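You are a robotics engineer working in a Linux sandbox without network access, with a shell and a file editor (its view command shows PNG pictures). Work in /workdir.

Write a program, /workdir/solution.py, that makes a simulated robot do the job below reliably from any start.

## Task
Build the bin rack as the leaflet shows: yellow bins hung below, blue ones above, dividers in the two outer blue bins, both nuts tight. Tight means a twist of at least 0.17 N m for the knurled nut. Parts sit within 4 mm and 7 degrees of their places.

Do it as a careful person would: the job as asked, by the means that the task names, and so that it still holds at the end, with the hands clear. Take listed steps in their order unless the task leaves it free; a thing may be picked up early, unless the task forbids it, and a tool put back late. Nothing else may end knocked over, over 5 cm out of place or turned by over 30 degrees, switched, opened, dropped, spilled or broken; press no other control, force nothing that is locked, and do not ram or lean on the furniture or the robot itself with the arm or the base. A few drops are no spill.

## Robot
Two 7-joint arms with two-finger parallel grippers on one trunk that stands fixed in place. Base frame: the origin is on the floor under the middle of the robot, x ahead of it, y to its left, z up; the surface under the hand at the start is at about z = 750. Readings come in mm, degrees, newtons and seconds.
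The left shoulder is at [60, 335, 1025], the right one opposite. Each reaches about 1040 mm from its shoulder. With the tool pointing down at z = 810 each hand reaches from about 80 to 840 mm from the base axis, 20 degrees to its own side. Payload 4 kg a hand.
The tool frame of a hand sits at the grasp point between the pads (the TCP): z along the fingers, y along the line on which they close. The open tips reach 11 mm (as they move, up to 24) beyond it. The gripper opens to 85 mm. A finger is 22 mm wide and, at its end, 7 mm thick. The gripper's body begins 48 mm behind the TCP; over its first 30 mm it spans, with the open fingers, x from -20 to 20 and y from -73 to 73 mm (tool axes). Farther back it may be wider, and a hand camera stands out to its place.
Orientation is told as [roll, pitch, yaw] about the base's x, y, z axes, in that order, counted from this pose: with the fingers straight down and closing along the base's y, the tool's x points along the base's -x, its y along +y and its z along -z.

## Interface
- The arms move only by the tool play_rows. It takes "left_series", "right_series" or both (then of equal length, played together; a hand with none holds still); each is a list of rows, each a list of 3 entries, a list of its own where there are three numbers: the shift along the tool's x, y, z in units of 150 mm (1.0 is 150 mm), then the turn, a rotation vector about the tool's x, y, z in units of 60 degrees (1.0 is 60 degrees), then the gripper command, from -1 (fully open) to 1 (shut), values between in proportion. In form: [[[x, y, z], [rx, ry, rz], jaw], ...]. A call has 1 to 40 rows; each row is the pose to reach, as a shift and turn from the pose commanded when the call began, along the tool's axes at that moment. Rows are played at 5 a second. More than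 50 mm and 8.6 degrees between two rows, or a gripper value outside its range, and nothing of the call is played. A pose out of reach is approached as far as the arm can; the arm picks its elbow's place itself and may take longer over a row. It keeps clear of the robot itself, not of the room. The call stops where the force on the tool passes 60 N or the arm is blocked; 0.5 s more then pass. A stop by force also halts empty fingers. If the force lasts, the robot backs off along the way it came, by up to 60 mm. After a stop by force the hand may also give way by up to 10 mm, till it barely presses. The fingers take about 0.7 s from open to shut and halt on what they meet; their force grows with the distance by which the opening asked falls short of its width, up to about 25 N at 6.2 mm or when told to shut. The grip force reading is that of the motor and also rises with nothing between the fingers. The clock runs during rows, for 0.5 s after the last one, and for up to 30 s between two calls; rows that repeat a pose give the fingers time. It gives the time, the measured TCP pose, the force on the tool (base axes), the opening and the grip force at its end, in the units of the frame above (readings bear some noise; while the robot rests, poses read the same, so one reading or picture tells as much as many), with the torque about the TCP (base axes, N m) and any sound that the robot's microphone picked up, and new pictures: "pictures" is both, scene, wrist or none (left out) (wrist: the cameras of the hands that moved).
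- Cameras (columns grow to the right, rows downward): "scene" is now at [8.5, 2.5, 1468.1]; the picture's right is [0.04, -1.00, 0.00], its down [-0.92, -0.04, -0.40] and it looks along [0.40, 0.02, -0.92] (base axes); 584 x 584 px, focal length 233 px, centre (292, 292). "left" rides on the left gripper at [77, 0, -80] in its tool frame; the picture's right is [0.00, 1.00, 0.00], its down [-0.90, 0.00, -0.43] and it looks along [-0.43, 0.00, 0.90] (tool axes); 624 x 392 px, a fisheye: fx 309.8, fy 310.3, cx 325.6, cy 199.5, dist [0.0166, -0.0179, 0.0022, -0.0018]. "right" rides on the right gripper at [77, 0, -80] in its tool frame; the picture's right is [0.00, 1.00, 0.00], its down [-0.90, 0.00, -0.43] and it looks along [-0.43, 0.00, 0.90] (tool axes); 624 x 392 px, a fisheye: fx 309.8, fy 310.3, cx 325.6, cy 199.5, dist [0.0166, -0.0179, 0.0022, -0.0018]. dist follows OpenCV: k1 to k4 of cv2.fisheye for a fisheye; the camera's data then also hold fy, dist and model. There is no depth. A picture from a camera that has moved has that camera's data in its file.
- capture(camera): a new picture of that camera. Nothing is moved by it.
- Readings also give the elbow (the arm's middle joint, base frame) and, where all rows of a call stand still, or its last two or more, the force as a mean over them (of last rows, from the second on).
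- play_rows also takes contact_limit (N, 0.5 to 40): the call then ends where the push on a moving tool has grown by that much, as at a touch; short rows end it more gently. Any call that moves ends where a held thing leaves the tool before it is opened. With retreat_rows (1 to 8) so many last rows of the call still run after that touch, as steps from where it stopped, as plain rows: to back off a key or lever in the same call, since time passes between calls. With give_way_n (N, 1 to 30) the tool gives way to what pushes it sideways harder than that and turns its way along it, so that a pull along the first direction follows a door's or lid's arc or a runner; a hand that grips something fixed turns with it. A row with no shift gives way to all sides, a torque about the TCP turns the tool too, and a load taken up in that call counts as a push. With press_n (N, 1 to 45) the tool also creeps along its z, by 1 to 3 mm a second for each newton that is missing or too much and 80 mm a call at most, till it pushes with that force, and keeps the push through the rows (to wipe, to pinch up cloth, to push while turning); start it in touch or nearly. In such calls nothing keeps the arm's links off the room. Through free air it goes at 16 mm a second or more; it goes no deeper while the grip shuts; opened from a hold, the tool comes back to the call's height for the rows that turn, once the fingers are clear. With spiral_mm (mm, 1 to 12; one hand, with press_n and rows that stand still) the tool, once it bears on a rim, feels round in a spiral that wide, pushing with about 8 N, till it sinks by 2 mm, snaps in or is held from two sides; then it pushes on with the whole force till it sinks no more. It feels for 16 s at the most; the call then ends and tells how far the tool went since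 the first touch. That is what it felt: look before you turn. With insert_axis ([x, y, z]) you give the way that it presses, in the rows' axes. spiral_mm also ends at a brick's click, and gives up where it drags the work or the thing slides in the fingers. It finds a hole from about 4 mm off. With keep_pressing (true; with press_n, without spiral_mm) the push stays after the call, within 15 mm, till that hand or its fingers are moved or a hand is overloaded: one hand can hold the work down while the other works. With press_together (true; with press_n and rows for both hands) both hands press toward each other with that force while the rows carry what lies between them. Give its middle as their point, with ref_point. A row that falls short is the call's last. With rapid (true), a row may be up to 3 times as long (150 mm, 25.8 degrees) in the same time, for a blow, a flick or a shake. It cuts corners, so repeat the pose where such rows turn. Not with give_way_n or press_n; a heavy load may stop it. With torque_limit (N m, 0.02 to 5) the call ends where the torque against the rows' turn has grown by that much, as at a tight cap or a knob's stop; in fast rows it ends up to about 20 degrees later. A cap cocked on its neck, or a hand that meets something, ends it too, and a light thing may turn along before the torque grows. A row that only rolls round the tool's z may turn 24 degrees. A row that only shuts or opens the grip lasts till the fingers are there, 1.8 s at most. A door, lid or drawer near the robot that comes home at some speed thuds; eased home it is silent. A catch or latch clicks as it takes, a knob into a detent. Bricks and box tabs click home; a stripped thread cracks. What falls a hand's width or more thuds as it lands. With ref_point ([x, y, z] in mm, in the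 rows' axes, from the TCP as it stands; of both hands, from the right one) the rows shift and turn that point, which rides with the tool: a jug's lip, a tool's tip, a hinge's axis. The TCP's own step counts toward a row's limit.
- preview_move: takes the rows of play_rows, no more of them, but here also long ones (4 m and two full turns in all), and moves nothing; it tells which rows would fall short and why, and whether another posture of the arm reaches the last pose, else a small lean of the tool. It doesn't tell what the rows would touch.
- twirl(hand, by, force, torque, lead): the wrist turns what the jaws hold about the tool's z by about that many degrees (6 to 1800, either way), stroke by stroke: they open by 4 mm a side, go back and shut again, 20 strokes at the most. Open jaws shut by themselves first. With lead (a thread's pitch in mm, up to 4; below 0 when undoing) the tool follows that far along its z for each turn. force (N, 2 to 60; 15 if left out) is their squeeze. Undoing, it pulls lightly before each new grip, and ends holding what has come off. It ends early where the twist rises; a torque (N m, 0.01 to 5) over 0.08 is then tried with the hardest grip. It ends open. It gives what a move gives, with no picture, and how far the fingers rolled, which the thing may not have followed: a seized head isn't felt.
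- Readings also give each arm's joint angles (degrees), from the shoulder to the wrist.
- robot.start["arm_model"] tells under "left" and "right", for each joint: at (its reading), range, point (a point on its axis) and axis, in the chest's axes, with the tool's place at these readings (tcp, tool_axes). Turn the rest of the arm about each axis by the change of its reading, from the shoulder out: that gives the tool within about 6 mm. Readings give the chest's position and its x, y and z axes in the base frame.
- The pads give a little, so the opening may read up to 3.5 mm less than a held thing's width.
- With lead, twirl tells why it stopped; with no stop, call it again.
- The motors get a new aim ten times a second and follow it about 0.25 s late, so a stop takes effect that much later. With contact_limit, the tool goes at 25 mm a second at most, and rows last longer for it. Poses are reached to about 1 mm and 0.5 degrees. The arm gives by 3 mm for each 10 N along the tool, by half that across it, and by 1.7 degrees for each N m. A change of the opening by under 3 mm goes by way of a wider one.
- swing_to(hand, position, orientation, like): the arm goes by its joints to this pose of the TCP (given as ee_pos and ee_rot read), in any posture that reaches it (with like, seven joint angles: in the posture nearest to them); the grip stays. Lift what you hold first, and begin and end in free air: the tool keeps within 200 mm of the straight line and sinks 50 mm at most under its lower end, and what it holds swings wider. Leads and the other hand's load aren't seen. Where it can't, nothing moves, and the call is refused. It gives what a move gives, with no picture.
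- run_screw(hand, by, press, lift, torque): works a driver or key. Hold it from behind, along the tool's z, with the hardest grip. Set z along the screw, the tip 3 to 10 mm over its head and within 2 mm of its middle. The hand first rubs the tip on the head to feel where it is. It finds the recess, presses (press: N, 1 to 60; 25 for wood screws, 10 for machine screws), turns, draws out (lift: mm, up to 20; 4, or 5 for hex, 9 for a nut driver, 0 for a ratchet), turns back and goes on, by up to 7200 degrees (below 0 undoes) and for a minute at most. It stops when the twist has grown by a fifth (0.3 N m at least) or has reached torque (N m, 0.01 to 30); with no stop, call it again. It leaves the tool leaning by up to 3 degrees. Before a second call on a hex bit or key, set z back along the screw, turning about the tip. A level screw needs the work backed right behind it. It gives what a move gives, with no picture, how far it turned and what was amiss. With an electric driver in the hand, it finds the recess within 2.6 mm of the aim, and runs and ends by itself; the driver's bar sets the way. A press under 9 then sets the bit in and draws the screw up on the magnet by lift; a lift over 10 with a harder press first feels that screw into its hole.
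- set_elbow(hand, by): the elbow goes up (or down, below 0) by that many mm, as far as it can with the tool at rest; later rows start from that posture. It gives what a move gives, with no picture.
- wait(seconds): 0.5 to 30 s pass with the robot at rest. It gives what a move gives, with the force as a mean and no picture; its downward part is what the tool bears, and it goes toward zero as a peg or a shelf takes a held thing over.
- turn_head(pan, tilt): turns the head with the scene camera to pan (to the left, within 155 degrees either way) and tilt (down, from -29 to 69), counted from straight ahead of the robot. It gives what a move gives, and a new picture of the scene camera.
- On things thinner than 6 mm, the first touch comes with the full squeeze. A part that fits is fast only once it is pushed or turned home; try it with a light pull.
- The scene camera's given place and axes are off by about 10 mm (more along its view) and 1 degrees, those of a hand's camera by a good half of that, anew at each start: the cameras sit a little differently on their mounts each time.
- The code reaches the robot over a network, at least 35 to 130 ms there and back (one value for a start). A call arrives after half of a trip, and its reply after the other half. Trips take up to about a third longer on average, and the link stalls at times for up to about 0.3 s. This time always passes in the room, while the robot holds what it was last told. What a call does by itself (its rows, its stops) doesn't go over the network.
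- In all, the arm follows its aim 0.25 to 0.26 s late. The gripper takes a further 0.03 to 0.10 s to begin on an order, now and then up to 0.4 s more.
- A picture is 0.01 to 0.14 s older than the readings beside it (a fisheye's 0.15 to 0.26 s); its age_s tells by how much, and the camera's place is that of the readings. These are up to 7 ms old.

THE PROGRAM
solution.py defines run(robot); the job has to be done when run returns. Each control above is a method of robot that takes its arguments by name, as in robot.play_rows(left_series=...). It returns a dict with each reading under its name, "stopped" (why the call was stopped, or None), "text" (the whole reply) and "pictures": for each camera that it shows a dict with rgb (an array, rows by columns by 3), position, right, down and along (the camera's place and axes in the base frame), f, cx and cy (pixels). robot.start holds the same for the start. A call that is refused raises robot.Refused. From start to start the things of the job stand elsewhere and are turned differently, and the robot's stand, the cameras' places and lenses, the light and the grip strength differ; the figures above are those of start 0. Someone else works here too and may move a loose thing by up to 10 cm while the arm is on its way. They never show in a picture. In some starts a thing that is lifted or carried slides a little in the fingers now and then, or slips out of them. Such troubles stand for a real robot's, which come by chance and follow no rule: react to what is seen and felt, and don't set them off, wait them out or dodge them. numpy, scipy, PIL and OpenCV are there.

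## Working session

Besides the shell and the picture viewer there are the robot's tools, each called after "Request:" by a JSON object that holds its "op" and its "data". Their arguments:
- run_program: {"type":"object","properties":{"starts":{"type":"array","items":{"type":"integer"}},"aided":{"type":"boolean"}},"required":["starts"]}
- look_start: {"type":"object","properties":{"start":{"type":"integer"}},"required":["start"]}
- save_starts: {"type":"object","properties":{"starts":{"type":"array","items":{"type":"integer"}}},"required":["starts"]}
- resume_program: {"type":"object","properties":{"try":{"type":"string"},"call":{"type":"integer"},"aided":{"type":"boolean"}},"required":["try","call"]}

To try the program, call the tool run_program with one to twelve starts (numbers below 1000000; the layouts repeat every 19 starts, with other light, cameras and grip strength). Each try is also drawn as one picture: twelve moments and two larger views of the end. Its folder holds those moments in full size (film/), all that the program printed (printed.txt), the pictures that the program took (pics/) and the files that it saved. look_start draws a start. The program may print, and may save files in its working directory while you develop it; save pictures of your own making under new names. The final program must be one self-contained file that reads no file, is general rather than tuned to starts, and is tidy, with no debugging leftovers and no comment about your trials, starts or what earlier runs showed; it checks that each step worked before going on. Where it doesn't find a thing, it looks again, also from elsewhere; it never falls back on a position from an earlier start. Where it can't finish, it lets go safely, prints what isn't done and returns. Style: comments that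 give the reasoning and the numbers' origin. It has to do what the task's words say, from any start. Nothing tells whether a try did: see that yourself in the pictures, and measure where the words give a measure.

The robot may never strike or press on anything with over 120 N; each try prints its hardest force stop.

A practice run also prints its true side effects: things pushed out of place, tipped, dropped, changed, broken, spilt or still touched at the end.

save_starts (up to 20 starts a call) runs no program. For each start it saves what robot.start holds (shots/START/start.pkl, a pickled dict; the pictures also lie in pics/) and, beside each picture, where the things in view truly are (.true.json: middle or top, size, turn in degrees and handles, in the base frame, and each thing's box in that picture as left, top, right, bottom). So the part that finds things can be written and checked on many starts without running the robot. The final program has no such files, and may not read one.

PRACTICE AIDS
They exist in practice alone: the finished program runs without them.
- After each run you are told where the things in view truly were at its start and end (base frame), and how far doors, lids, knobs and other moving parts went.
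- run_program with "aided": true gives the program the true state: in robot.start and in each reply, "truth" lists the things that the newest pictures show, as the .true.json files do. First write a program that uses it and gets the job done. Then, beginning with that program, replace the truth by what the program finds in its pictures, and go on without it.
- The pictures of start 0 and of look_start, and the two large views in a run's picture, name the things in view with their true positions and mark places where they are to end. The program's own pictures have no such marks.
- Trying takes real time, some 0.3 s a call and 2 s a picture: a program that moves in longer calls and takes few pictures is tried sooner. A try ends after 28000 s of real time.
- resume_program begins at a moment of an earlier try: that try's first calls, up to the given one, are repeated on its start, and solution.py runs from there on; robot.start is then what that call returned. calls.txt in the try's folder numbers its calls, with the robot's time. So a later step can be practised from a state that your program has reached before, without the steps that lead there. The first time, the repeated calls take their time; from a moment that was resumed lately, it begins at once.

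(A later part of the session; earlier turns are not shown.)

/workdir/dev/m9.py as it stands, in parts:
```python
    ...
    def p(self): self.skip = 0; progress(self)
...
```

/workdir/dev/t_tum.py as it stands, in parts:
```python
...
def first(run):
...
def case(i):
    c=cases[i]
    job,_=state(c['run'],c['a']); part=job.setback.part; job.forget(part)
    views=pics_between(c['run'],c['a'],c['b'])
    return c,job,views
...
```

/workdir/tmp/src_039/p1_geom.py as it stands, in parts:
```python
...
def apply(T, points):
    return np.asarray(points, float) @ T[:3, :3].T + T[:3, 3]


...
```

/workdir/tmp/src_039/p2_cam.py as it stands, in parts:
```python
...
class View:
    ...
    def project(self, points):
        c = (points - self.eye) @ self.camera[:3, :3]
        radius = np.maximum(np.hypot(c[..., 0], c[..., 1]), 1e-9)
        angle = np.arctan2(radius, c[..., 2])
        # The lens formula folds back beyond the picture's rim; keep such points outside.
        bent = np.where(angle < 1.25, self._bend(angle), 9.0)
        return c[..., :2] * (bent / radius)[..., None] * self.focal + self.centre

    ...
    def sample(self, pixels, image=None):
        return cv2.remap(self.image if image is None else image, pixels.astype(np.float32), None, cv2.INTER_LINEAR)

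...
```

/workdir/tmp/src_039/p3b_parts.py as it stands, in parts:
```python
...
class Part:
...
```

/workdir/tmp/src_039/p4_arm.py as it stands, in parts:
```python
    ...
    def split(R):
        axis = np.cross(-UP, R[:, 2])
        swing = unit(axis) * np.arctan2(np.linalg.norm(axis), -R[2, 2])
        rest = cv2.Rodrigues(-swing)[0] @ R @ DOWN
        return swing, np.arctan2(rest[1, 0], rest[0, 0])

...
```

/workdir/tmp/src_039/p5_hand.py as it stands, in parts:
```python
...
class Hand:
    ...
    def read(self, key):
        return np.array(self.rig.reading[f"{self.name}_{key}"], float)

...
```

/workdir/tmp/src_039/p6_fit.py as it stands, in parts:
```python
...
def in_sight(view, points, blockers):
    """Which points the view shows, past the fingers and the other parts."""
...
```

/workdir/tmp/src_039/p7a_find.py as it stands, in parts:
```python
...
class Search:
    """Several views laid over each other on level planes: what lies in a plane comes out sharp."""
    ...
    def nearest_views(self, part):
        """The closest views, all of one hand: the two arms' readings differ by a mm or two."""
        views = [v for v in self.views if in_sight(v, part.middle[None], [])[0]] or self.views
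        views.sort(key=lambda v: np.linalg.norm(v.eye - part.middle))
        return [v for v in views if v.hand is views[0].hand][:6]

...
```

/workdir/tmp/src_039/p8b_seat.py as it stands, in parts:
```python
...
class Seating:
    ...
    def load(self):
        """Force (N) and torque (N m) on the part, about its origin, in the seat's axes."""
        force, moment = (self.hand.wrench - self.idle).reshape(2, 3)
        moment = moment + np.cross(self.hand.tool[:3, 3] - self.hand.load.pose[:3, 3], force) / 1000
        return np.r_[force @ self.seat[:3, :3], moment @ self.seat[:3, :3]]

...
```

View /workdir/tmp/a.png

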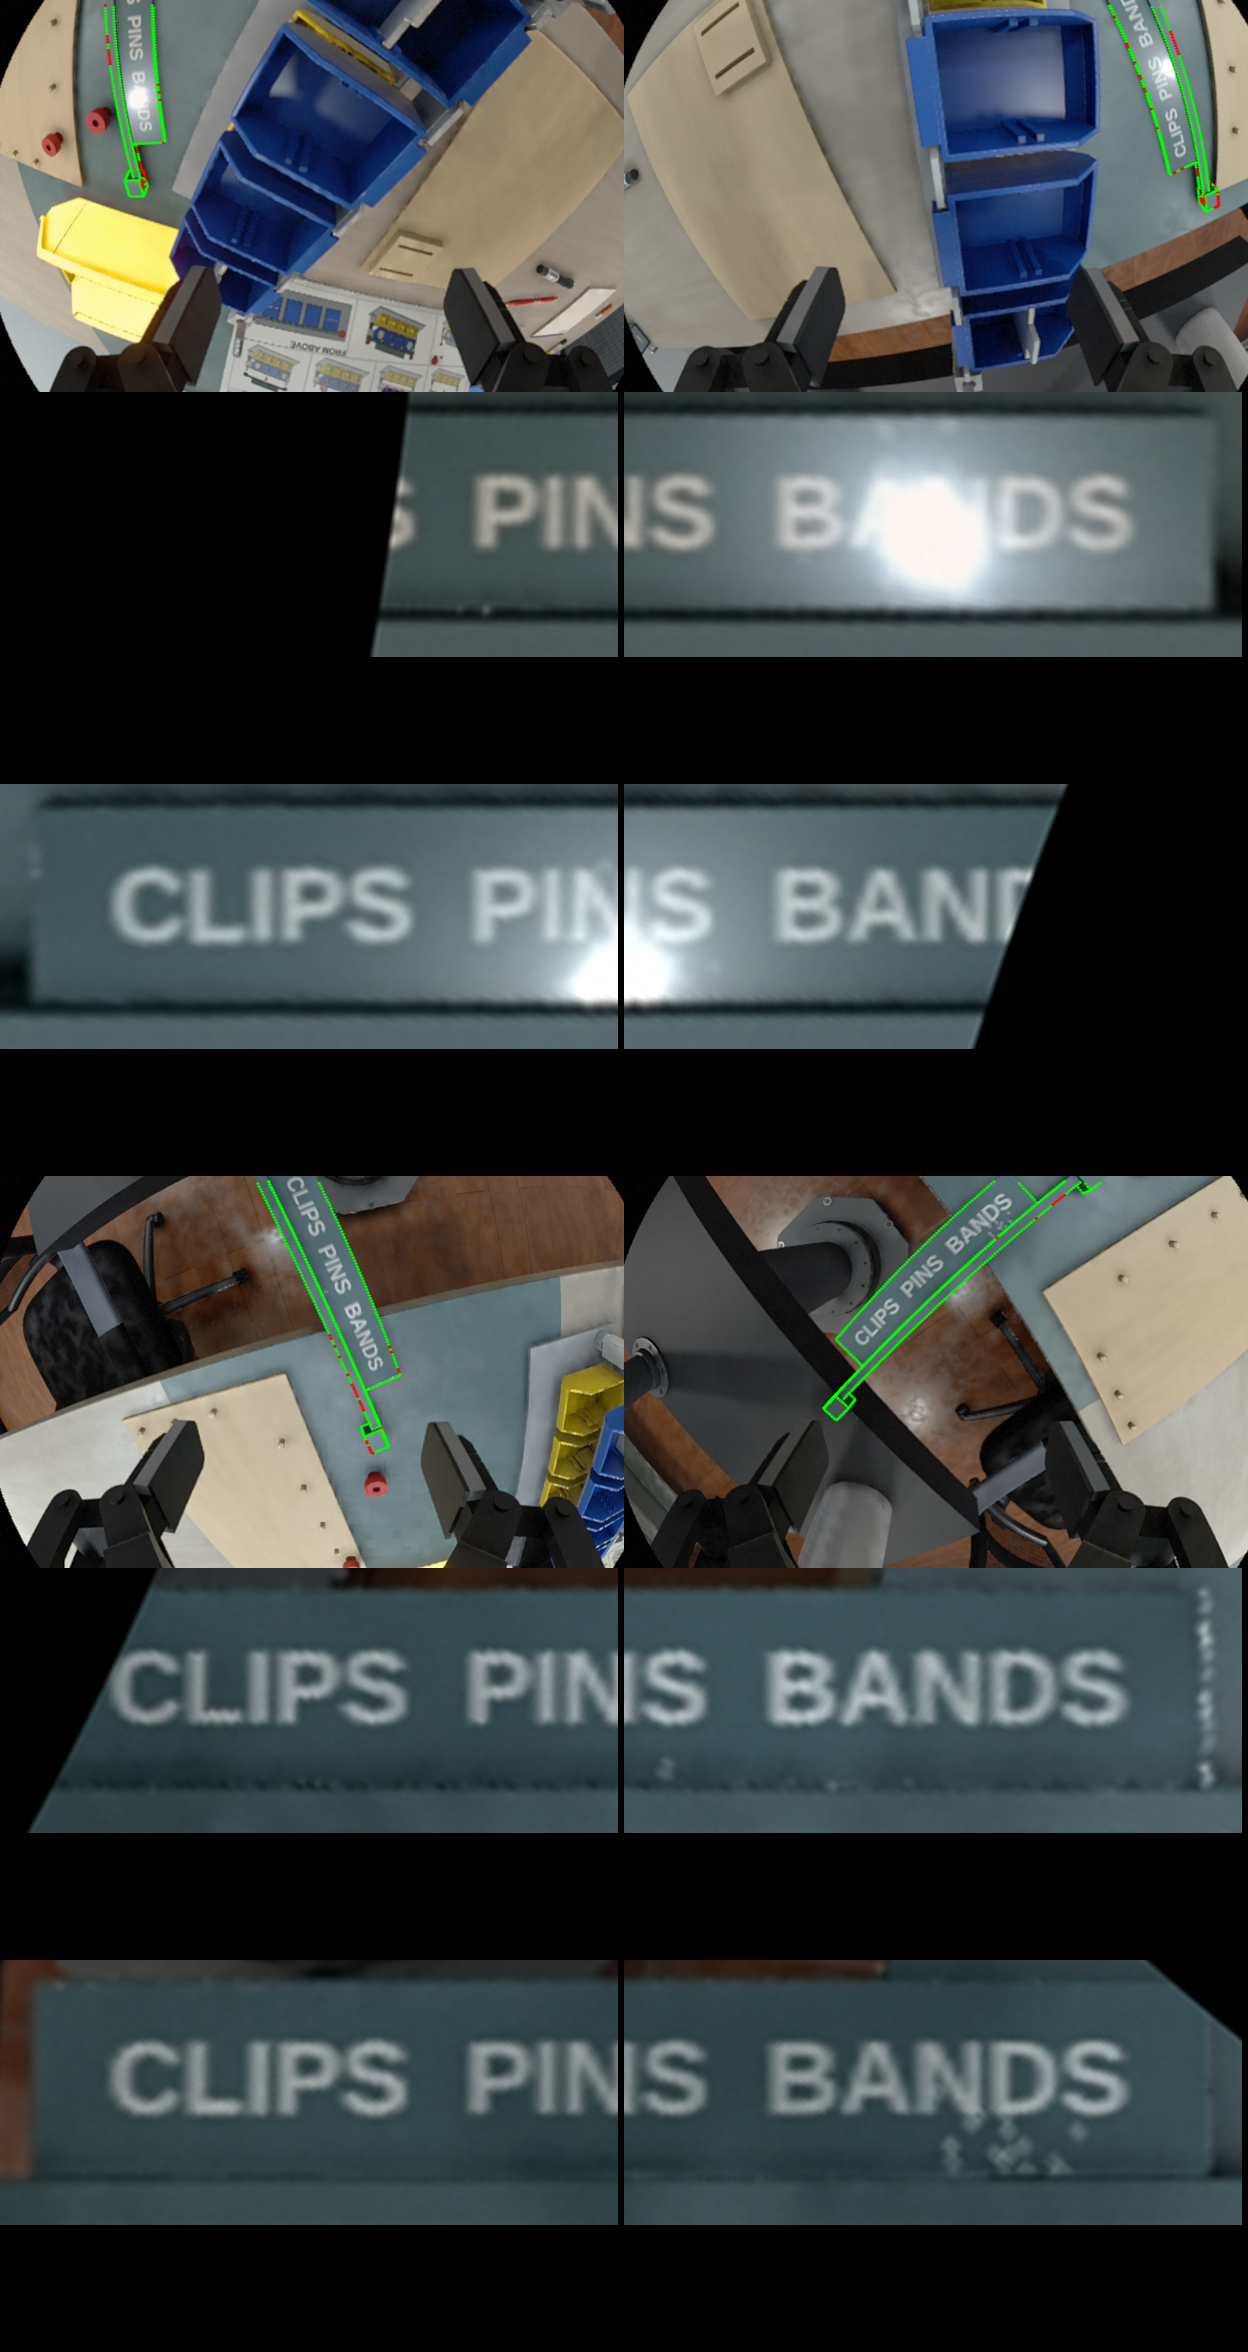

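```bash
cd /workdir; export OMP_NUM_THREADS=1; cat > dev/t_teal.py <<'E'
__name__='x'
exec(open('/workdir/dev/t_tum.py').read())
def teal(v):
    r,g,b=cv2.split(v.image); top=np.maximum(np.maximum(r,g),b)+10
    return ((np.minimum(g,b)-r)/top).astype('f4')
def on(p,views,known):
    out=[]
    for v in views:
        P=apply(p.pose,p.shape.core); s=in_sight(v,P,[k for k in known if k is not p])
        if s.any(): out.append(v.sample(v.project(P[s])[None],teal(v))[0])
    return np.percentile(np.concatenate(out),[25,50,75]).round(2)
for d in sorted(glob.glob('/workdir/runs/03[378]_*')):
    try: V,parts=first(d.split('/')[-1])
    except Exception: continue
    S=Search(V,(0,0),(1,1))
    print(d[-11:],*[(k,on(p,S.nearest_views(p)[:3],parts)) for k in ('sign','rail','foot') for p in [q for q in parts if q.kind==k][:1]])
for i in (43,68):
    c,job,views=case(i); p=Part('sign',pickle.load(open(f'tmp/sign{i}.pkl','rb'))); print(i,on(p,views,job.world.parts))
E
python dev/t_teal.py | sed 's/array//g' | head -40
echo "side-view rack scores"; cat runs/03[378]*/dev.txt | grep -A3 "lookout" | grep "refit foot" | grep -v "^~" | awk '{for(i=1;i<=NF;i++) if($i=="seen") print $(i-1)}' | sort -n | uniq -c | head -24 | tr '\n' ';'
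```

```text
033_start19 ('sign', ([0.02, 0.11, 0.16])) ('rail', ([-0.09, -0.06, -0.04])) ('foot', ([-0.  ,  0.03,  0.05]))
033_start23 ('sign', ([0.14, 0.17, 0.19])) ('rail', ([-0.03,  0.  ,  0.03])) ('foot', ([0.07, 0.09, 0.1 ]))
033_start25 ('sign', ([-0.  ,  0.12,  0.15])) ('rail', ([-0.01,  0.01,  0.03])) ('foot', ([0.04, 0.05, 0.06]))
033_start28 ('sign', ([0.11, 0.14, 0.17])) ('rail', ([0.  , 0.02, 0.03])) ('foot', ([0.03, 0.04, 0.05]))
033_start29 ('sign', ([0.09, 0.13, 0.15])) ('rail', ([-0.07, -0.04, -0.01])) ('foot', ([-0.01,  0.01,  0.05]))
033_start30 ('sign', ([0.11, 0.15, 0.17])) ('rail', ([0.02, 0.03, 0.04])) ('foot', ([0.06, 0.06, 0.07]))
033_start32 ('sign', ([0.12, 0.14, 0.16])) ('rail', ([-0.03,  0.02,  0.04])) ('foot', ([0.02, 0.07, 0.08]))
033_start33 ('sign', ([-0.14,  0.01,  0.09])) ('rail', ([-0.06, -0.03, -0.02])) ('foot', ([0.02, 0.03, 0.04]))
033_start37 ('sign', ([0.13, 0.14, 0.16])) ('rail', ([-0.05, -0.01, -0.  ])) ('foot', ([0.01, 0.03, 0.04]))
037_start20 ('sign', ([0.07, 0.13, 0.15])) ('rail', ([-0.05, -0.01,  0.01])) ('foot', ([0.04, 0.05, 0.05]))
037_start21 ('sign', ([0.1 , 0.14, 0.17])) ('rail', ([-0.04, -0.01,  0.  ])) ('foot', ([0.03, 0.04, 0.05]))
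037_start22 ('sign', ([0.05, 0.13, 0.16])) ('rail', ([-0.02, -0.  ,  0.01])) ('foot', ([0.02, 0.03, 0.05]))
037_start24 ('sign', ([-0.1 ,  0.06,  0.14])) ('rail', ([-0.01,  0.  ,  0.01])) ('foot', ([0.03, 0.05, 0.06]))
037_start26 ('sign', ([0.1 , 0.16, 0.18])) ('rail', ([0.02, 0.04, 0.05])) ('foot', ([0.07, 0.08, 0.09]))
037_start34 ('sign', ([0.02, 0.1 , 0.16])) ('rail', ([-0.04, -0.01,  0.02])) ('foot', ([0.02, 0.05, 0.08]))
037_start35 ('sign', ([0.02, 0.07, 0.11])) ('rail', ([-0.09, -0.06, -0.04])) ('foot', ([-0.03, -0.01, -0.  ]))
037_start36 ('sign', ([0.12, 0.14, 0.16])) ('rail', ([0.02, 0.03, 0.04])) ('foot', ([0.05, 0.06, 0.06]))
037_start42 ('sign', ([0.13, 0.16, 0.18])) ('rail', ([-0.02,  0.01,  0.02])) ('foot', ([0.02, 0.04, 0.05]))
037_start48 ('sign', ([0.15, 0.17, 0.19])) ('rail', ([0.02, 0.04, 0.05])) ('foot', ([0.05, 0.07, 0.08]))
037_start56 ('sign', ([0.13, 0.14, 0.16])) ('rail', ([-0.04, -0.01, -0.  ])) ('foot', ([-0.01,  0.01,  0.03]))
038_start39 ('sign', ([0.01, 0.09, 0.14])) ('rail', ([-0.11, -0.03,  0.01])) ('foot', ([-0.03,  0.06,  0.07]))
038_start40 ('sign', ([0.07, 0.15, 0.18])) ('rail', ([-0.02,  0.01,  0.03])) ('foot', ([0.05, 0.07, 0.08]))
038_start41 ('sign', ([0.16, 0.2 , 0.22])) ('rail', ([0.08, 0.09, 0.09])) ('foot', ([0.12, 0.13, 0.14]))
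038_start43 ('sign', ([0.05, 0.17, 0.2 ])) ('rail', ([0.08, 0.08, 0.08])) ('foot', ([0.09, 0.1 , 0.16]))
038_start45 ('sign', ([0.03, 0.09, 0.13])) ('rail', ([-0.07, -0.05, -0.03])) ('foot', ([-0.05, -0.03, -0.  ]))
038_start46 ('sign', ([0.12, 0.14, 0.16])) ('rail', ([-0.03, -0.  ,  0.01])) ('foot', ([0.05, 0.06, 0.07]))
038_start49 ('sign', ([0.1 , 0.15, 0.18])) ('rail', ([0.02, 0.03, 0.03])) ('foot', ([0.05, 0.06, 0.07]))
038_start54 ('sign', ([-0.04,  0.07,  0.12])) ('rail', ([-0.11, -0.09, -0.06])) ('foot', ([-0.02, -0.  ,  0.02]))
038_start55 ('sign', ([0.07, 0.13, 0.15])) ('rail', ([-0.05, -0.03, -0.01])) ('foot', ([0.02, 0.02, 0.03]))
038_start75 ('sign', ([0.14, 0.16, 0.17])) ('rail', ([-0.02,  0.01,  0.03])) ('foot', ([0.02, 0.05, 0.06]))
43 [0.1  0.15 0.17]
68 [0.2  0.22 0.24]
side-view rack scores
      2 0.25;      4 0.26;      1 0.50;      1 0.55;      1 0.56;      1 0.57;      4 0.58;      3 0.59;      3 0.60;      4 0.61;      2 0.62;      5 0.63;      7 0.64;      4 0.65;      3 0.66;      5 0.67;      5 0.68;      3 0.69;      7 0.70;      4 0.71;      6 0.72;      3 0.73;      3 0.74;      3 0.75;
```

```bash
cd /workdir; ls; wc -l src/*.py; nproc
```

```text
__pycache__
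dev
pics
runs
shots
solution.py
src
start0
surv
tmp
    75 src/p1_geom.py
    99 src/p2_cam.py
   109 src/p3a_shape.py
   119 src/p3b_parts.py
    99 src/p4_arm.py
   205 src/p5_hand.py
   244 src/p6_fit.py
   260 src/p7a_find.py
   168 src/p7b_tumble.py
   365 src/p8a_plan.py
   126 src/p8b_seat.py
   140 src/p90_job.py
   300 src/p92_look.py
   146 src/p94_work.py
   120 src/p96_nut.py
   239 src/p98_job.py
  2814 total
2
```

```bash
cd /workdir; cat src/p7a_find.py src/p7b_tumble.py
```

```text
# ----------------------------------------------------------------------------
# Finding the parts
# ----------------------------------------------------------------------------
# How each part can lie: turns from upright, the usual way first.
SLOPES = (0, 3, -3, 8, -8)  # a long part may have one end on a board or on the rack
RESTS = {"foot": [turn()],
         "bin": [turn(), turn(y=90), turn(y=-90), turn(y=180), turn(x=-78)],
         "rail": [turn(y=slope) @ turn(x=roll) for slope in SLOPES for roll in (0, 90, 55)],
         "sign": [turn(y=slope) @ turn(x=roll) for slope in SLOPES for roll in (0, 102, 55)],
         "sleeve": [turn(), turn(x=90)],
         "nut": [turn(), turn(x=180), turn(x=90)],
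         "divider": [turn(), turn(x=90)],
         "full holder": [turn()]}
# A true find has at least this share of its edges borne out; chance fits stay below it.
LEAST_SCORE = {"foot": 0.4, "bin": 0.4, "rail": 0.5, "sign": 0.45, "sleeve": 0.45, "nut": 0.45,
               "divider": 0.45, "full holder": 0.3}
ROUND, LONG = ("sleeve", "nut"), ("rail", "sign")
GROUNDS = (TABLE_Z, TABLE_Z + 8)  # the table and the boards on it


def colour_share(view, colour):
    """A picture of how surely each pixel has that colour (0 to 1)."""
    if colour not in view.colours:
        r, g, b = cv2.split(view.image)
        top = np.maximum(np.maximum(r, g), b) + 10
        # The brighter quarter of a picture is mostly the table, which serves as white; beside
        # black, which has to be told from a dark mat that may fill the picture, only its brightest bit.
        light = top / np.percentile(top[clear_pixels(view) > 0][::7], 92 if colour == "black" else 75)
        chroma = 1 - (np.minimum(np.minimum(r, g), b) + 10) / top
        # Each ramp runs from what the wood and the table reach under a colour cast to what the part shows.
        glare = np.where(g > 225, 2.0, 1.0)  # overexposed, yellow turns pale
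        measure, none, full = {"yellow": (glare * (np.minimum(r, g) - b) / top, 0.28, 0.42),
                               "blue": ((b - np.maximum(r, g)) / top, 0.2, 0.4),
                               "red": ((r - np.maximum(g, b) - np.abs(g - b)) / top, 0.25, 0.42),
                               "black": (np.maximum(light, chroma), 0.55, 0.35),
                               "dark": (np.maximum(light, 1.7 * chroma), 0.95, 0.7),
                               "grey": (chroma, 0.5, 0.3),
                               "pale": (np.maximum(chroma, 1.15 - light), 0.7, 0.5)}[colour]
        view.colours = {colour: np.clip((measure - none) / (full - none), 0, 1).astype(np.float32)}
    return view.colours[colour]


def colour_agreement(part, views, blockers):
    """How much of the part's body shows its colour."""
    points, shares = apply(part.pose, part.shape.core), [np.zeros(1)]
    for view in views:
        seen = in_sight(view, points, [b for b in blockers if b is not part])
        if seen.any():
            shares.append(view.sample(view.project(points[seen])[None], colour_share(view, part.colour))[0])
    return np.concatenate(shares).mean()


def resting(kind, R, x, y, ground):
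    return pose([x, y, ground - (SHAPES[kind].corners @ R.T)[:, 2].min()], R)


def overlap(a, b, depth=1.5):
    """Whether two parts reach into each other; a divider may stand in a slot."""
    if a.kind == "divider" and b.kind in ("holder", "bin"):
        return False
    if np.linalg.norm(a.middle - b.middle) > a.shape.radius + b.shape.radius:
        return False
    inside = b.shape.distance(apply(inverse(b.pose) @ a.pose, a.shape.core)) < -depth
    if a.kind in ROUND and b.kind == "bin":  # it may have fallen into it
        return inside.mean() > 0.2
    return inside.any() or np.linalg.norm(a.middle - b.middle) < 0.8 * min(a.shape.radius, b.shape.radius, 20)


class Search:
    """Several views laid over each other on level planes: what lies in a plane comes out sharp."""

    SURE = 0.06  # a find that passes the least score by this much is beyond doubt

    def __init__(self, views, centre, half_size):
        self.views = views
        self.fine = Grid(centre, half_size, 1.5)
        self.grid = Grid(np.add(centre, 0.75), half_size, 3.0)
        self.maps = {}

    def _blend(self, z, picture_of):
        total, weights = 0, 1e-3
        for view in self.views:
            pixels, valid = self.fine.pixels(view, z)
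            if valid.any():
                # Near and steep views are sharper, and less of the plane is hidden from them.
                way = view.eye - self.fine.points(z, 4)
                weight = ((way[..., 2] * 350 / (way * way).sum(-1)).clip(0, 1.3) ** 4).astype(np.float32)
                weight = cv2.resize(weight, self.fine.size) * cv2.erode(valid.astype(np.float32), None)
                total, weights = total + picture_of(view, pixels) * weight, weights + weight
        return total / (weights + 0.03) + np.zeros(self.fine.size[::-1], np.float32)

    def _coarse(self, image, blur):
        image = cv2.GaussianBlur(image, (0, 0), blur)
        scale = np.array([[2, 0, 0.5], [0, 2, 0.5]], float)
        return cv2.warpAffine(image, scale, self.grid.size, flags=cv2.INTER_LINEAR | cv2.WARP_INVERSE_MAP)

    def edges(self, z):
        """Edge directions as doubled angles, so that both sides of an edge count alike."""
        def directions(view, pixels):
            flat = view.sample(pixels)
            dx, dy = cv2.Sobel(flat, -1, 1, 0), cv2.Sobel(flat, -1, 0, 1)
            add = np.ones((1, 3), np.float32)
            doubled = cv2.transform(dx * dx - dy * dy, add) + 2j * cv2.transform(dx * dy, add)
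            return doubled / (np.abs(doubled) + (0.3 * cv2.transform(flat, add) + 30) ** 2)

        key = 4 * round(z / 4)
        if key not in self.maps:
            field = self._blend(key, directions).astype(np.complex64)
            self.maps[key] = self._coarse(field.real.copy(), 1.2) + 1j * self._coarse(field.imag.copy(), 1.2)
        return self.maps[key]

    def colour(self, colour, z):
        key = (colour, 8 * round(z / 8))
        if key not in self.maps:
            self.maps[key] = self._coarse(self._blend(key[1], lambda v, p: v.sample(p, colour_share(v, colour))), 1.0)
        return self.maps[key]

    def bareness(self):
        """How plain the table looks within 9 mm of each place (0 to 1); what no view shows counts as taken."""
        def plain(view, pixels):
            light = np.log(cv2.GaussianBlur(view.sample(pixels), (0, 0), 1.0) + 25)
            slope = cv2.magnitude(cv2.Sobel(light, -1, 1, 0), cv2.Sobel(light, -1, 0, 1)).max(2)
            return 1 / (1 + (slope / 0.35) ** 2)

        return ndimage.minimum_filter(self._coarse(self._blend(TABLE_Z + 4, plain), 1.5), 7)

    def _correlate(self, image, offsets, weights):
        """For every place, the weighted sum of the image at these offsets from it."""
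        cells, which = np.unique(np.round(offsets / self.grid.pitch).astype(int), axis=0, return_inverse=True)
        summed = np.zeros(len(cells), image.dtype)
        np.add.at(summed, which.ravel(), weights)
        reach = np.abs(cells).max()
        rows, columns = image.shape
        total = np.zeros(image.shape, np.float32)
        for layer, factors in ((image.real, summed.real), (image.imag, summed.imag))[:1 + np.iscomplexobj(image)]:
            layer = np.pad(layer, reach)
            for (i, j), factor in zip(cells + reach, factors):
                cv2.scaleAdd(layer[j:j + rows, i:i + columns], float(factor), total, total)
        return total

    def candidates(self, kind, colour, R, count):
        """The likeliest poses of a part lying that way, by its level edges and its colour."""
        shape = SHAPES[kind]
        T = resting(kind, R, 0, 0, 0)
        T[:2, 3] -= apply(T, shape.middle)[:2]
        weights = np.zeros(len(shape.points))
        for eye in ((0, 0, 2000), (400, 0, 900), (-400, 0, 900), (0, 400, 900), (0, -400, 900)):
            index, outline = shape.visible(apply(inverse(T), eye))
            weights[index] += np.where(outline, 1.0, 0.4) * shape.lengths[index]
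        points, tangents = apply(T, shape.points), shape.tangents @ R.T
        weights *= (np.abs(tangents[:, 2]) < 0.3) & (points[:, 2] < 60)
        # Edges across a long part are few, yet they alone fix its place along its length.
        across = np.abs(tangents[:, 1]) > 0.7
        weights[across] *= np.sqrt(weights[~across].sum() / weights[across].sum())
        weights = -weights / weights.sum() * (tangents[:, 0] + 1j * tangents[:, 1]) ** 2
        levels = 6 * np.round(points[:, 2] / 6)
        layers = [(weights != 0) & (levels == z) for z in np.unique(levels[weights != 0])]
        core = apply(T, shape.core)
        upright_round = kind in ROUND and abs(R[2, 2]) > 0.5
        span = 360 if kind in ("foot", "bin") or abs(R[2, 2]) < 0.5 else 180
        best = np.full(self.grid.size[::-1], -1.0, np.float32)
        choice = np.zeros(best.shape + (2,), np.float32)
        for yaw in [0] if upright_round else np.arange(0, span, min(15, np.degrees(5 / shape.radius))):
            Z = turn(z=yaw)
            tint = self._correlate(self.colour(colour, TABLE_Z + 4 + np.median(core[:, 2])), (core @ Z.T)[:, :2],
                                   np.full(len(core), 1 / len(core)))
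            for ground in GROUNDS:
                score = tint * sum(self._correlate(self.edges(ground + points[m, 2].mean()), (points[m] @ Z.T)[:, :2],
                                                   weights[m] * np.exp(2j * np.radians(yaw))) for m in layers)
                choice[score > best] = yaw, ground
                best = np.maximum(best, score)
        peaks = np.argwhere((best == ndimage.maximum_filter(best, 5)) & (best > 0.02))
        peaks = sorted(map(tuple, peaks), key=lambda p: -best[p])[:count]
        return [(best[p], pose([*self.grid.place(p[1], p[0]), choice[p][1]], turn(z=choice[p][0])) @ T) for p in peaks]

    def nearest_views(self, part):
        """The closest views, all of one hand: the two arms' readings differ by a mm or two."""
        views = [v for v in self.views if in_sight(v, part.middle[None], [])[0]] or self.views
        views.sort(key=lambda v: np.linalg.norm(v.eye - part.middle))
        return [v for v in views if v.hand is views[0].hand][:6]

    def judge(self, kind, colour, T, known, tilt):
        """Fits a part there, also turned end for end or over, and keeps the better way."""
        middle = SHAPES[kind].middle
        twins = {"bin": [turn(z=180)], "foot": [turn(z=180)], "nut": [turn(x=180)]}.get(kind, [])
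        ways = [Part(kind, T @ pose(middle - R @ middle, R), colour) for R in [turn()] + twins]
        for part in ways:
            views = self.nearest_views(part)
            part.score = fit(part, views, known, (4, 4, 3, tilt, tilt, 3), (2.5, 2, 1.5, 1.2, 1, 0.8))
            part.score *= colour_agreement(part, views, known)
        if kind == "foot":  # the plate is the same either way round: only the posts tell
            return max(ways, key=lambda foot: self.post_support(foot, known))
        return max(ways, key=lambda part: part.score)

    def post_support(self, foot, known):
        shares = [np.zeros(1)]
        for view in self.views:
            sight = Sight.of_part(view, foot, known)
            high = sight.points[:, 2] > COLLAR_TOP - 1
            if high.any():
                sight.equations(foot.pose, 1.5)
                shares.append(sight.support[high])
        return np.concatenate(shares).mean()

    def attempts(self, kind, colour, count, known):
        """Fitted parts for one way of lying after the other."""
        tilt = {"bin": 5.0, "foot": 0.1}.get(kind, 1.0)  # a bin may rest on a board's edge
        for R in RESTS[kind]:
            fresh = [T for _, T in self.candidates(kind, colour, R, 40)
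                     if not any(overlap(Part(kind, T), other) for other in known)]
            yield [self.judge(kind, colour, T, known, tilt) for T in fresh[:count + (6 if "holder" in kind else 2)]]

    def find(self, kind, colour, count, known):
        """Up to count parts of a kind that are none of the known ones, the surest first.

        Other ways of lying are tried only while a find is missing or doubtful.
        """
        judged, found = [], []
        for parts in self.attempts(kind, colour or COLOURS[kind], count, known):
            judged, found = judged + parts, []
            for part in sorted(judged, key=lambda p: -p.score):
                if part.score > LEAST_SCORE[kind] and not any(overlap(part, other) for other in known + found):
                    found.append(part)
            if len(found) >= count and found[count - 1].score > LEAST_SCORE[kind] + self.SURE:
                break
        return found[:count]

    def clutter(self, pairs, parts):
        """Points of things that stand in the room and are no parts of the kit."""
        points, apart, sine = crossings(pairs)
        points = points[(np.abs(apart) < 2) & (sine > 0.2) & (points[:, 2] > TABLE_Z + 30) & (points[:, 2] < 1080)]
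        for part in parts:
            points = points[part.shape.distance(apply(inverse(part.pose), points)) > 25]
        # A false match stands alone; a printed thing gives a crowd of points.
        distinct = np.unique(np.round(points / 6), axis=0) * 6
        crowd = (np.linalg.norm(distinct[:, None] - distinct, axis=2) < 35).sum(1)
        found = [distinct[crowd >= 5]]
        # Big plain bins give no matches, but all views agree on their colour.  They also agree on
        # the air in front of one, so only what is borne from below, or juts out sideways, counts.
        for colour in ("yellow", "blue"):
            solid = np.ones(self.grid.size[::-1], np.uint8)
            for z in TABLE_Z + np.arange(2, 140, 16):
                solid = cv2.dilate(solid, np.ones((7, 1))) & ndimage.binary_fill_holes(self.colour(colour, z) > 0.6)
                solid[self.grid.cells(np.vstack([apply(part.pose, part.shape.points) for part in parts]))] = 0
                solid = cv2.morphologyEx(solid, cv2.MORPH_OPEN, np.ones((27, 27)))
                core = cv2.erode(solid, None)
                found.append(self.grid.points(z)[core > cv2.erode(core, None)][::3])
        return np.vstack(found)


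KIT = (("foot", None, 1), ("bin", "yellow", 4), ("bin", "blue", 4), ("nut", None, 2), ("sleeve", None, 2),
       ("sign", None, 1), ("rail", None, 2), ("full holder", None, 1))


def pieces(part):
    if part.kind != "full holder":
        return [part]
    return [Part("holder", part.pose)] + [Part("divider", part.pose @ pose([0, y, 0])) for y in HOLDER_SLOTS]


# ----------------------------------------------------------------------------
# Finding a fallen part, which may have come to rest at any tilt and on top of anything
# ----------------------------------------------------------------------------
PAIRS = ([0, 1, 2, 0, 0, 1], [0, 1, 2, 1, 2, 2])  # the six entries of a symmetric 3 x 3 matrix


def attitudes(kind):
    """Rotations some 20 degrees apart, without those that a part's symmetry repeats."""
    count = np.arange(110)
    heights = 1 - (2 * count + 1) / len(count)
    tips = [turn(z=137.5 * i) @ turn(y=np.degrees(np.arccos(h))) for i, h in zip(count, heights)
            if h > 0 or kind != "sleeve"]
    spins = range(0, 360 if kind == "bin" else 180 if kind == "divider" else 1, 20)
    return [R @ turn(z=spin) for R in tips for spin in spins]


class Space:
    """The room over a patch of the table in cubes, with the edges and the colour that the views put in each."""

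    PITCH = 4.0

    def __init__(self, views, centre, colour, known):
        low, high = np.array([centre[0], centre[1], TABLE_Z]) + [[-170, -170, -8], [170, 170, 185]]
        axes = [np.arange(a, b, self.PITCH) for a, b in zip(low[::-1], high[::-1])]
        self.points = np.stack(np.meshgrid(*axes, indexing="ij")[::-1], -1).astype(np.float32)
        flat = self.points.reshape(len(axes[0]) * len(axes[1]), -1, 3)
        edges, tint, weights = 0, 0, 1.5  # what few views show counts for less
        for view in views:
            pixels = view.project(flat).astype(np.float32)
            weight = view.sample(pixels, clear_pixels(view))
            distance = np.linalg.norm(flat - view.eye, axis=2)
            weight *= np.minimum(1, (260 / distance) ** 2) * (distance < view.sample(pixels, self.depths(view, known)))
            edges = edges + view.sample(pixels, self.new_edges(view, known)) * weight[..., None]
            tint, weights = tint + view.sample(pixels, colour_share(view, colour)) * weight, weights + weight
        self.edges, self.tint = (edges / weights[..., None]).reshape(-1, 6), (tint / weights).ravel()
        points = self.points.reshape(-1, 3)
        taken = points[:, 2] < TABLE_Z - 3
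        for part in known:
            local = apply(inverse(part.pose), points)
            near = np.flatnonzero(((local > part.shape.low - 2) & (local < part.shape.high + 2)).all(1))
            taken[near[part.shape.distance(local[near]) < 1]] = True
        self.tint[taken] = -1

    @staticmethod
    def depths(view, known):
        """For each pixel a distance beyond which the known parts hide the room."""
        picture = np.full(view.rgb.shape[:2], 2000, np.float32)
        solids = [apply(part.pose, solid.corners) for part in known + view.bodies for solid in part.shape.solids]
        for corners in sorted(solids, key=lambda c: -np.linalg.norm(c - view.eye, axis=1).max()):
            pixels = view.project(corners)
            if np.abs(pixels).max() < 1000:
                cv2.fillConvexPoly(picture, cv2.convexHull(pixels.astype(np.int32)),
                                   np.linalg.norm(corners - view.eye, axis=1).max())
        return picture

    @staticmethod
    def new_edges(view, known):
        """For each pixel a matrix Q, so that d Q d tells how well an edge along d shows there.

        The edges of known parts are left out.
        """
        dx, dy = cv2.Sobel(view.image, -1, 1, 0), cv2.Sobel(view.image, -1, 0, 1)
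        field = np.dstack([(dy * dy - dx * dx).sum(2), -2 * (dx * dy).sum(2)])
        field /= np.linalg.norm(field, axis=2, keepdims=True) + (0.3 * view.image.sum(2, keepdims=True) + 30) ** 2
        fresh = clear_pixels(view).copy()
        for part in known:
            for pixel in view.project(apply(part.pose, Sight.of_part(view, part, known).points)):
                cv2.circle(fresh, np.round(pixel).astype(int).tolist(), 3, 0, -1)
        field = cv2.GaussianBlur(field * fresh[..., None], (0, 0), 3)
        plus, cross = cv2.split(field / (np.linalg.norm(field, axis=2, keepdims=True) + 0.08))  # a lone edge counts too
        rays = view.rays(np.dstack(np.meshgrid(*map(np.arange, plus.shape[::-1])))).astype(np.float32)
        u, v = (unit(np.gradient(rays, axis=axis)) for axis in (1, 0))
        (ui, uj), (vi, vj) = ([w[..., index] for index in PAIRS] for w in (u, v))
        return plus[..., None] * (ui * uj - vi * vj) + cross[..., None] * (ui * vj + vi * uj)

    def guesses(self, kind, count):
        """The likeliest poses, best first."""
        shape, size = SHAPES[kind], self.points.shape[:3]
        strides = np.array([1, size[2], size[1] * size[2]])
        pad = int(shape.radius / self.PITCH + 1) * strides.sum()

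        def summed(volume, offsets, weights, total):
            volume = np.pad(volume, pad)
            for start, weight in zip(pad + np.round(offsets / self.PITCH).astype(int) @ strides, weights):
                cv2.scaleAdd(volume[start:start + len(total)], float(weight), total, total)
            return total

        hull = ConvexHull(shape.corners).equations
        outer = np.flatnonzero((shape.points @ hull[:, :3].T + hull[:, 3]).max(1) > -1.5)[::3]
        rotations, best, choice = attitudes(kind), 0 * self.tint, np.zeros(len(self.tint), int)
        for number, R in enumerate(rotations):
            ups, tangents = shape.normals[outer] @ R[2], shape.tangents[outer] @ R.T
            shown = np.where(shape.smooth[outer], np.abs(ups.mean(1)) < 0.25, np.clip(ups.max(1) + 0.5, 0, 1))
            weights = shown * shape.lengths[outer] * (1 - 0.7 * tangents[:, 2] ** 2)
            offsets, score = (shape.points[outer] - shape.middle) @ R.T, 0 * best
            terms = (tangents[:, PAIRS[0]] * tangents[:, PAIRS[1]] * [1, 1, 1, 2, 2, 2]).astype(np.float32)
            for term in np.unique(np.round(terms[weights > 0], 2), axis=0):
                alike = (np.abs(terms - term).max(1) < 0.006) & (weights > 0)
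                summed(self.edges @ term, offsets[alike], weights[alike] / weights.sum(), score)
            core = (shape.core[::len(shape.core) // 12] - shape.middle) @ R.T
            score *= np.maximum(summed(self.tint, core, np.full(len(core), 1 / len(core)), 0 * best), 0) ** 2
            choice[score > best] = number
            best = np.maximum(best, score)
        guesses = []
        for cell in np.argsort(-best)[:5000]:
            R, middle = rotations[choice[cell]], self.points.reshape(-1, 3)[cell]
            near = [other for spot, other in guesses if np.linalg.norm(spot - middle) < shape.radius]
            if len(near) < 5 and not any(other is R for other in near):  # a few attitudes for each spot
                guesses.append((middle, R))
                if len(guesses) == count:
                    break
        return [pose(middle - R @ shape.middle, R) for middle, R in guesses]


class Hunt(Search):
    """A search for parts that went astray near a spot.

    first: the first views of the table with the parts in them, or None.
    """

    SURE = 0.2  # a fallen bin fits fairly well also the wrong way up

    def __init__(self, views, centre, half_size, near, first):
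        super().__init__(views, centre, half_size)
        self.near, self.first = near, first
        self.slots = []  # where a divider may stand, nearly hidden
        self.doubtful = []  # fits that are nearly good enough

    def earlier(self):
        return Search([view.packed() for view in self.first[0]], (0, 0), (1, 1))

    def staleness(self, part):
        """What showed there from the first, where no such part lay, is a pen or the leaflet's print."""
        if not self.first or any(p.kind == part.kind and overlap(part, p) for p in self.first[1]):
            return 0.0
        twin = Part(part.kind, part.pose, part.colour)
        views = self.earlier.nearest_views(twin)
        score = fit(twin, views, self.first[1], np.ones(6), (2, 1.2, 0.8))
        return score * colour_agreement(twin, views, self.first[1])

    def judge(self, kind, colour, T, known, tilt):
        if kind not in GRASPS:
            return super().judge(kind, colour, T, known, tilt)
        part = Part(kind, T, colour)
        spread = (4, 4, 4, 15, 2, 2) if kind in LONG else (4, 4, 4, 12, 12, 12)
        fit(part, self.nearest_views(part), known, spread, (5, 4, 3, 2.5, 2, 1.5), T @ pose(part.shape.middle))
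        part = max((super(Hunt, self).judge(kind, colour, start, known, 3.0) for start in (T, part.pose)),
                   key=lambda way: way.score)
        part.score *= part.seen / (part.seen + 8)  # a few edge samples fit by chance
        if part.score > LEAST_SCORE[kind] - 0.1:
            borne = (apply(part.pose, part.shape.corners)[:, 2].min() < GROUNDS[1] + 5
                     or any(separation(part.shape, part.pose, p.shape, p.pose) < 4 for p in known))
            # A divider has no colour to tell it by, and seen edge-on it fits any straight edge.
            part.score -= 0.5 * self.staleness(part) + 0.12 * (not borne) + 0.05 * (kind == "divider")
        if 0 < LEAST_SCORE[kind] - part.score < 0.1 and not any(overlap(part, other) for other in known):
            self.doubtful.append(part)
        return part

    def attempts(self, kind, colour, count, known):
        if kind == "divider":
            yield [self.judge(kind, colour, T, known, 0) for T in self.slots]
        yield from super().attempts(kind, colour, count, known)
        if kind in GRASPS and kind not in LONG:
            guesses = Space(self.views, self.near, colour, known).guesses(kind, 25)
            yield [self.judge(kind, colour, T, known, 0) for T in guesses]
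```

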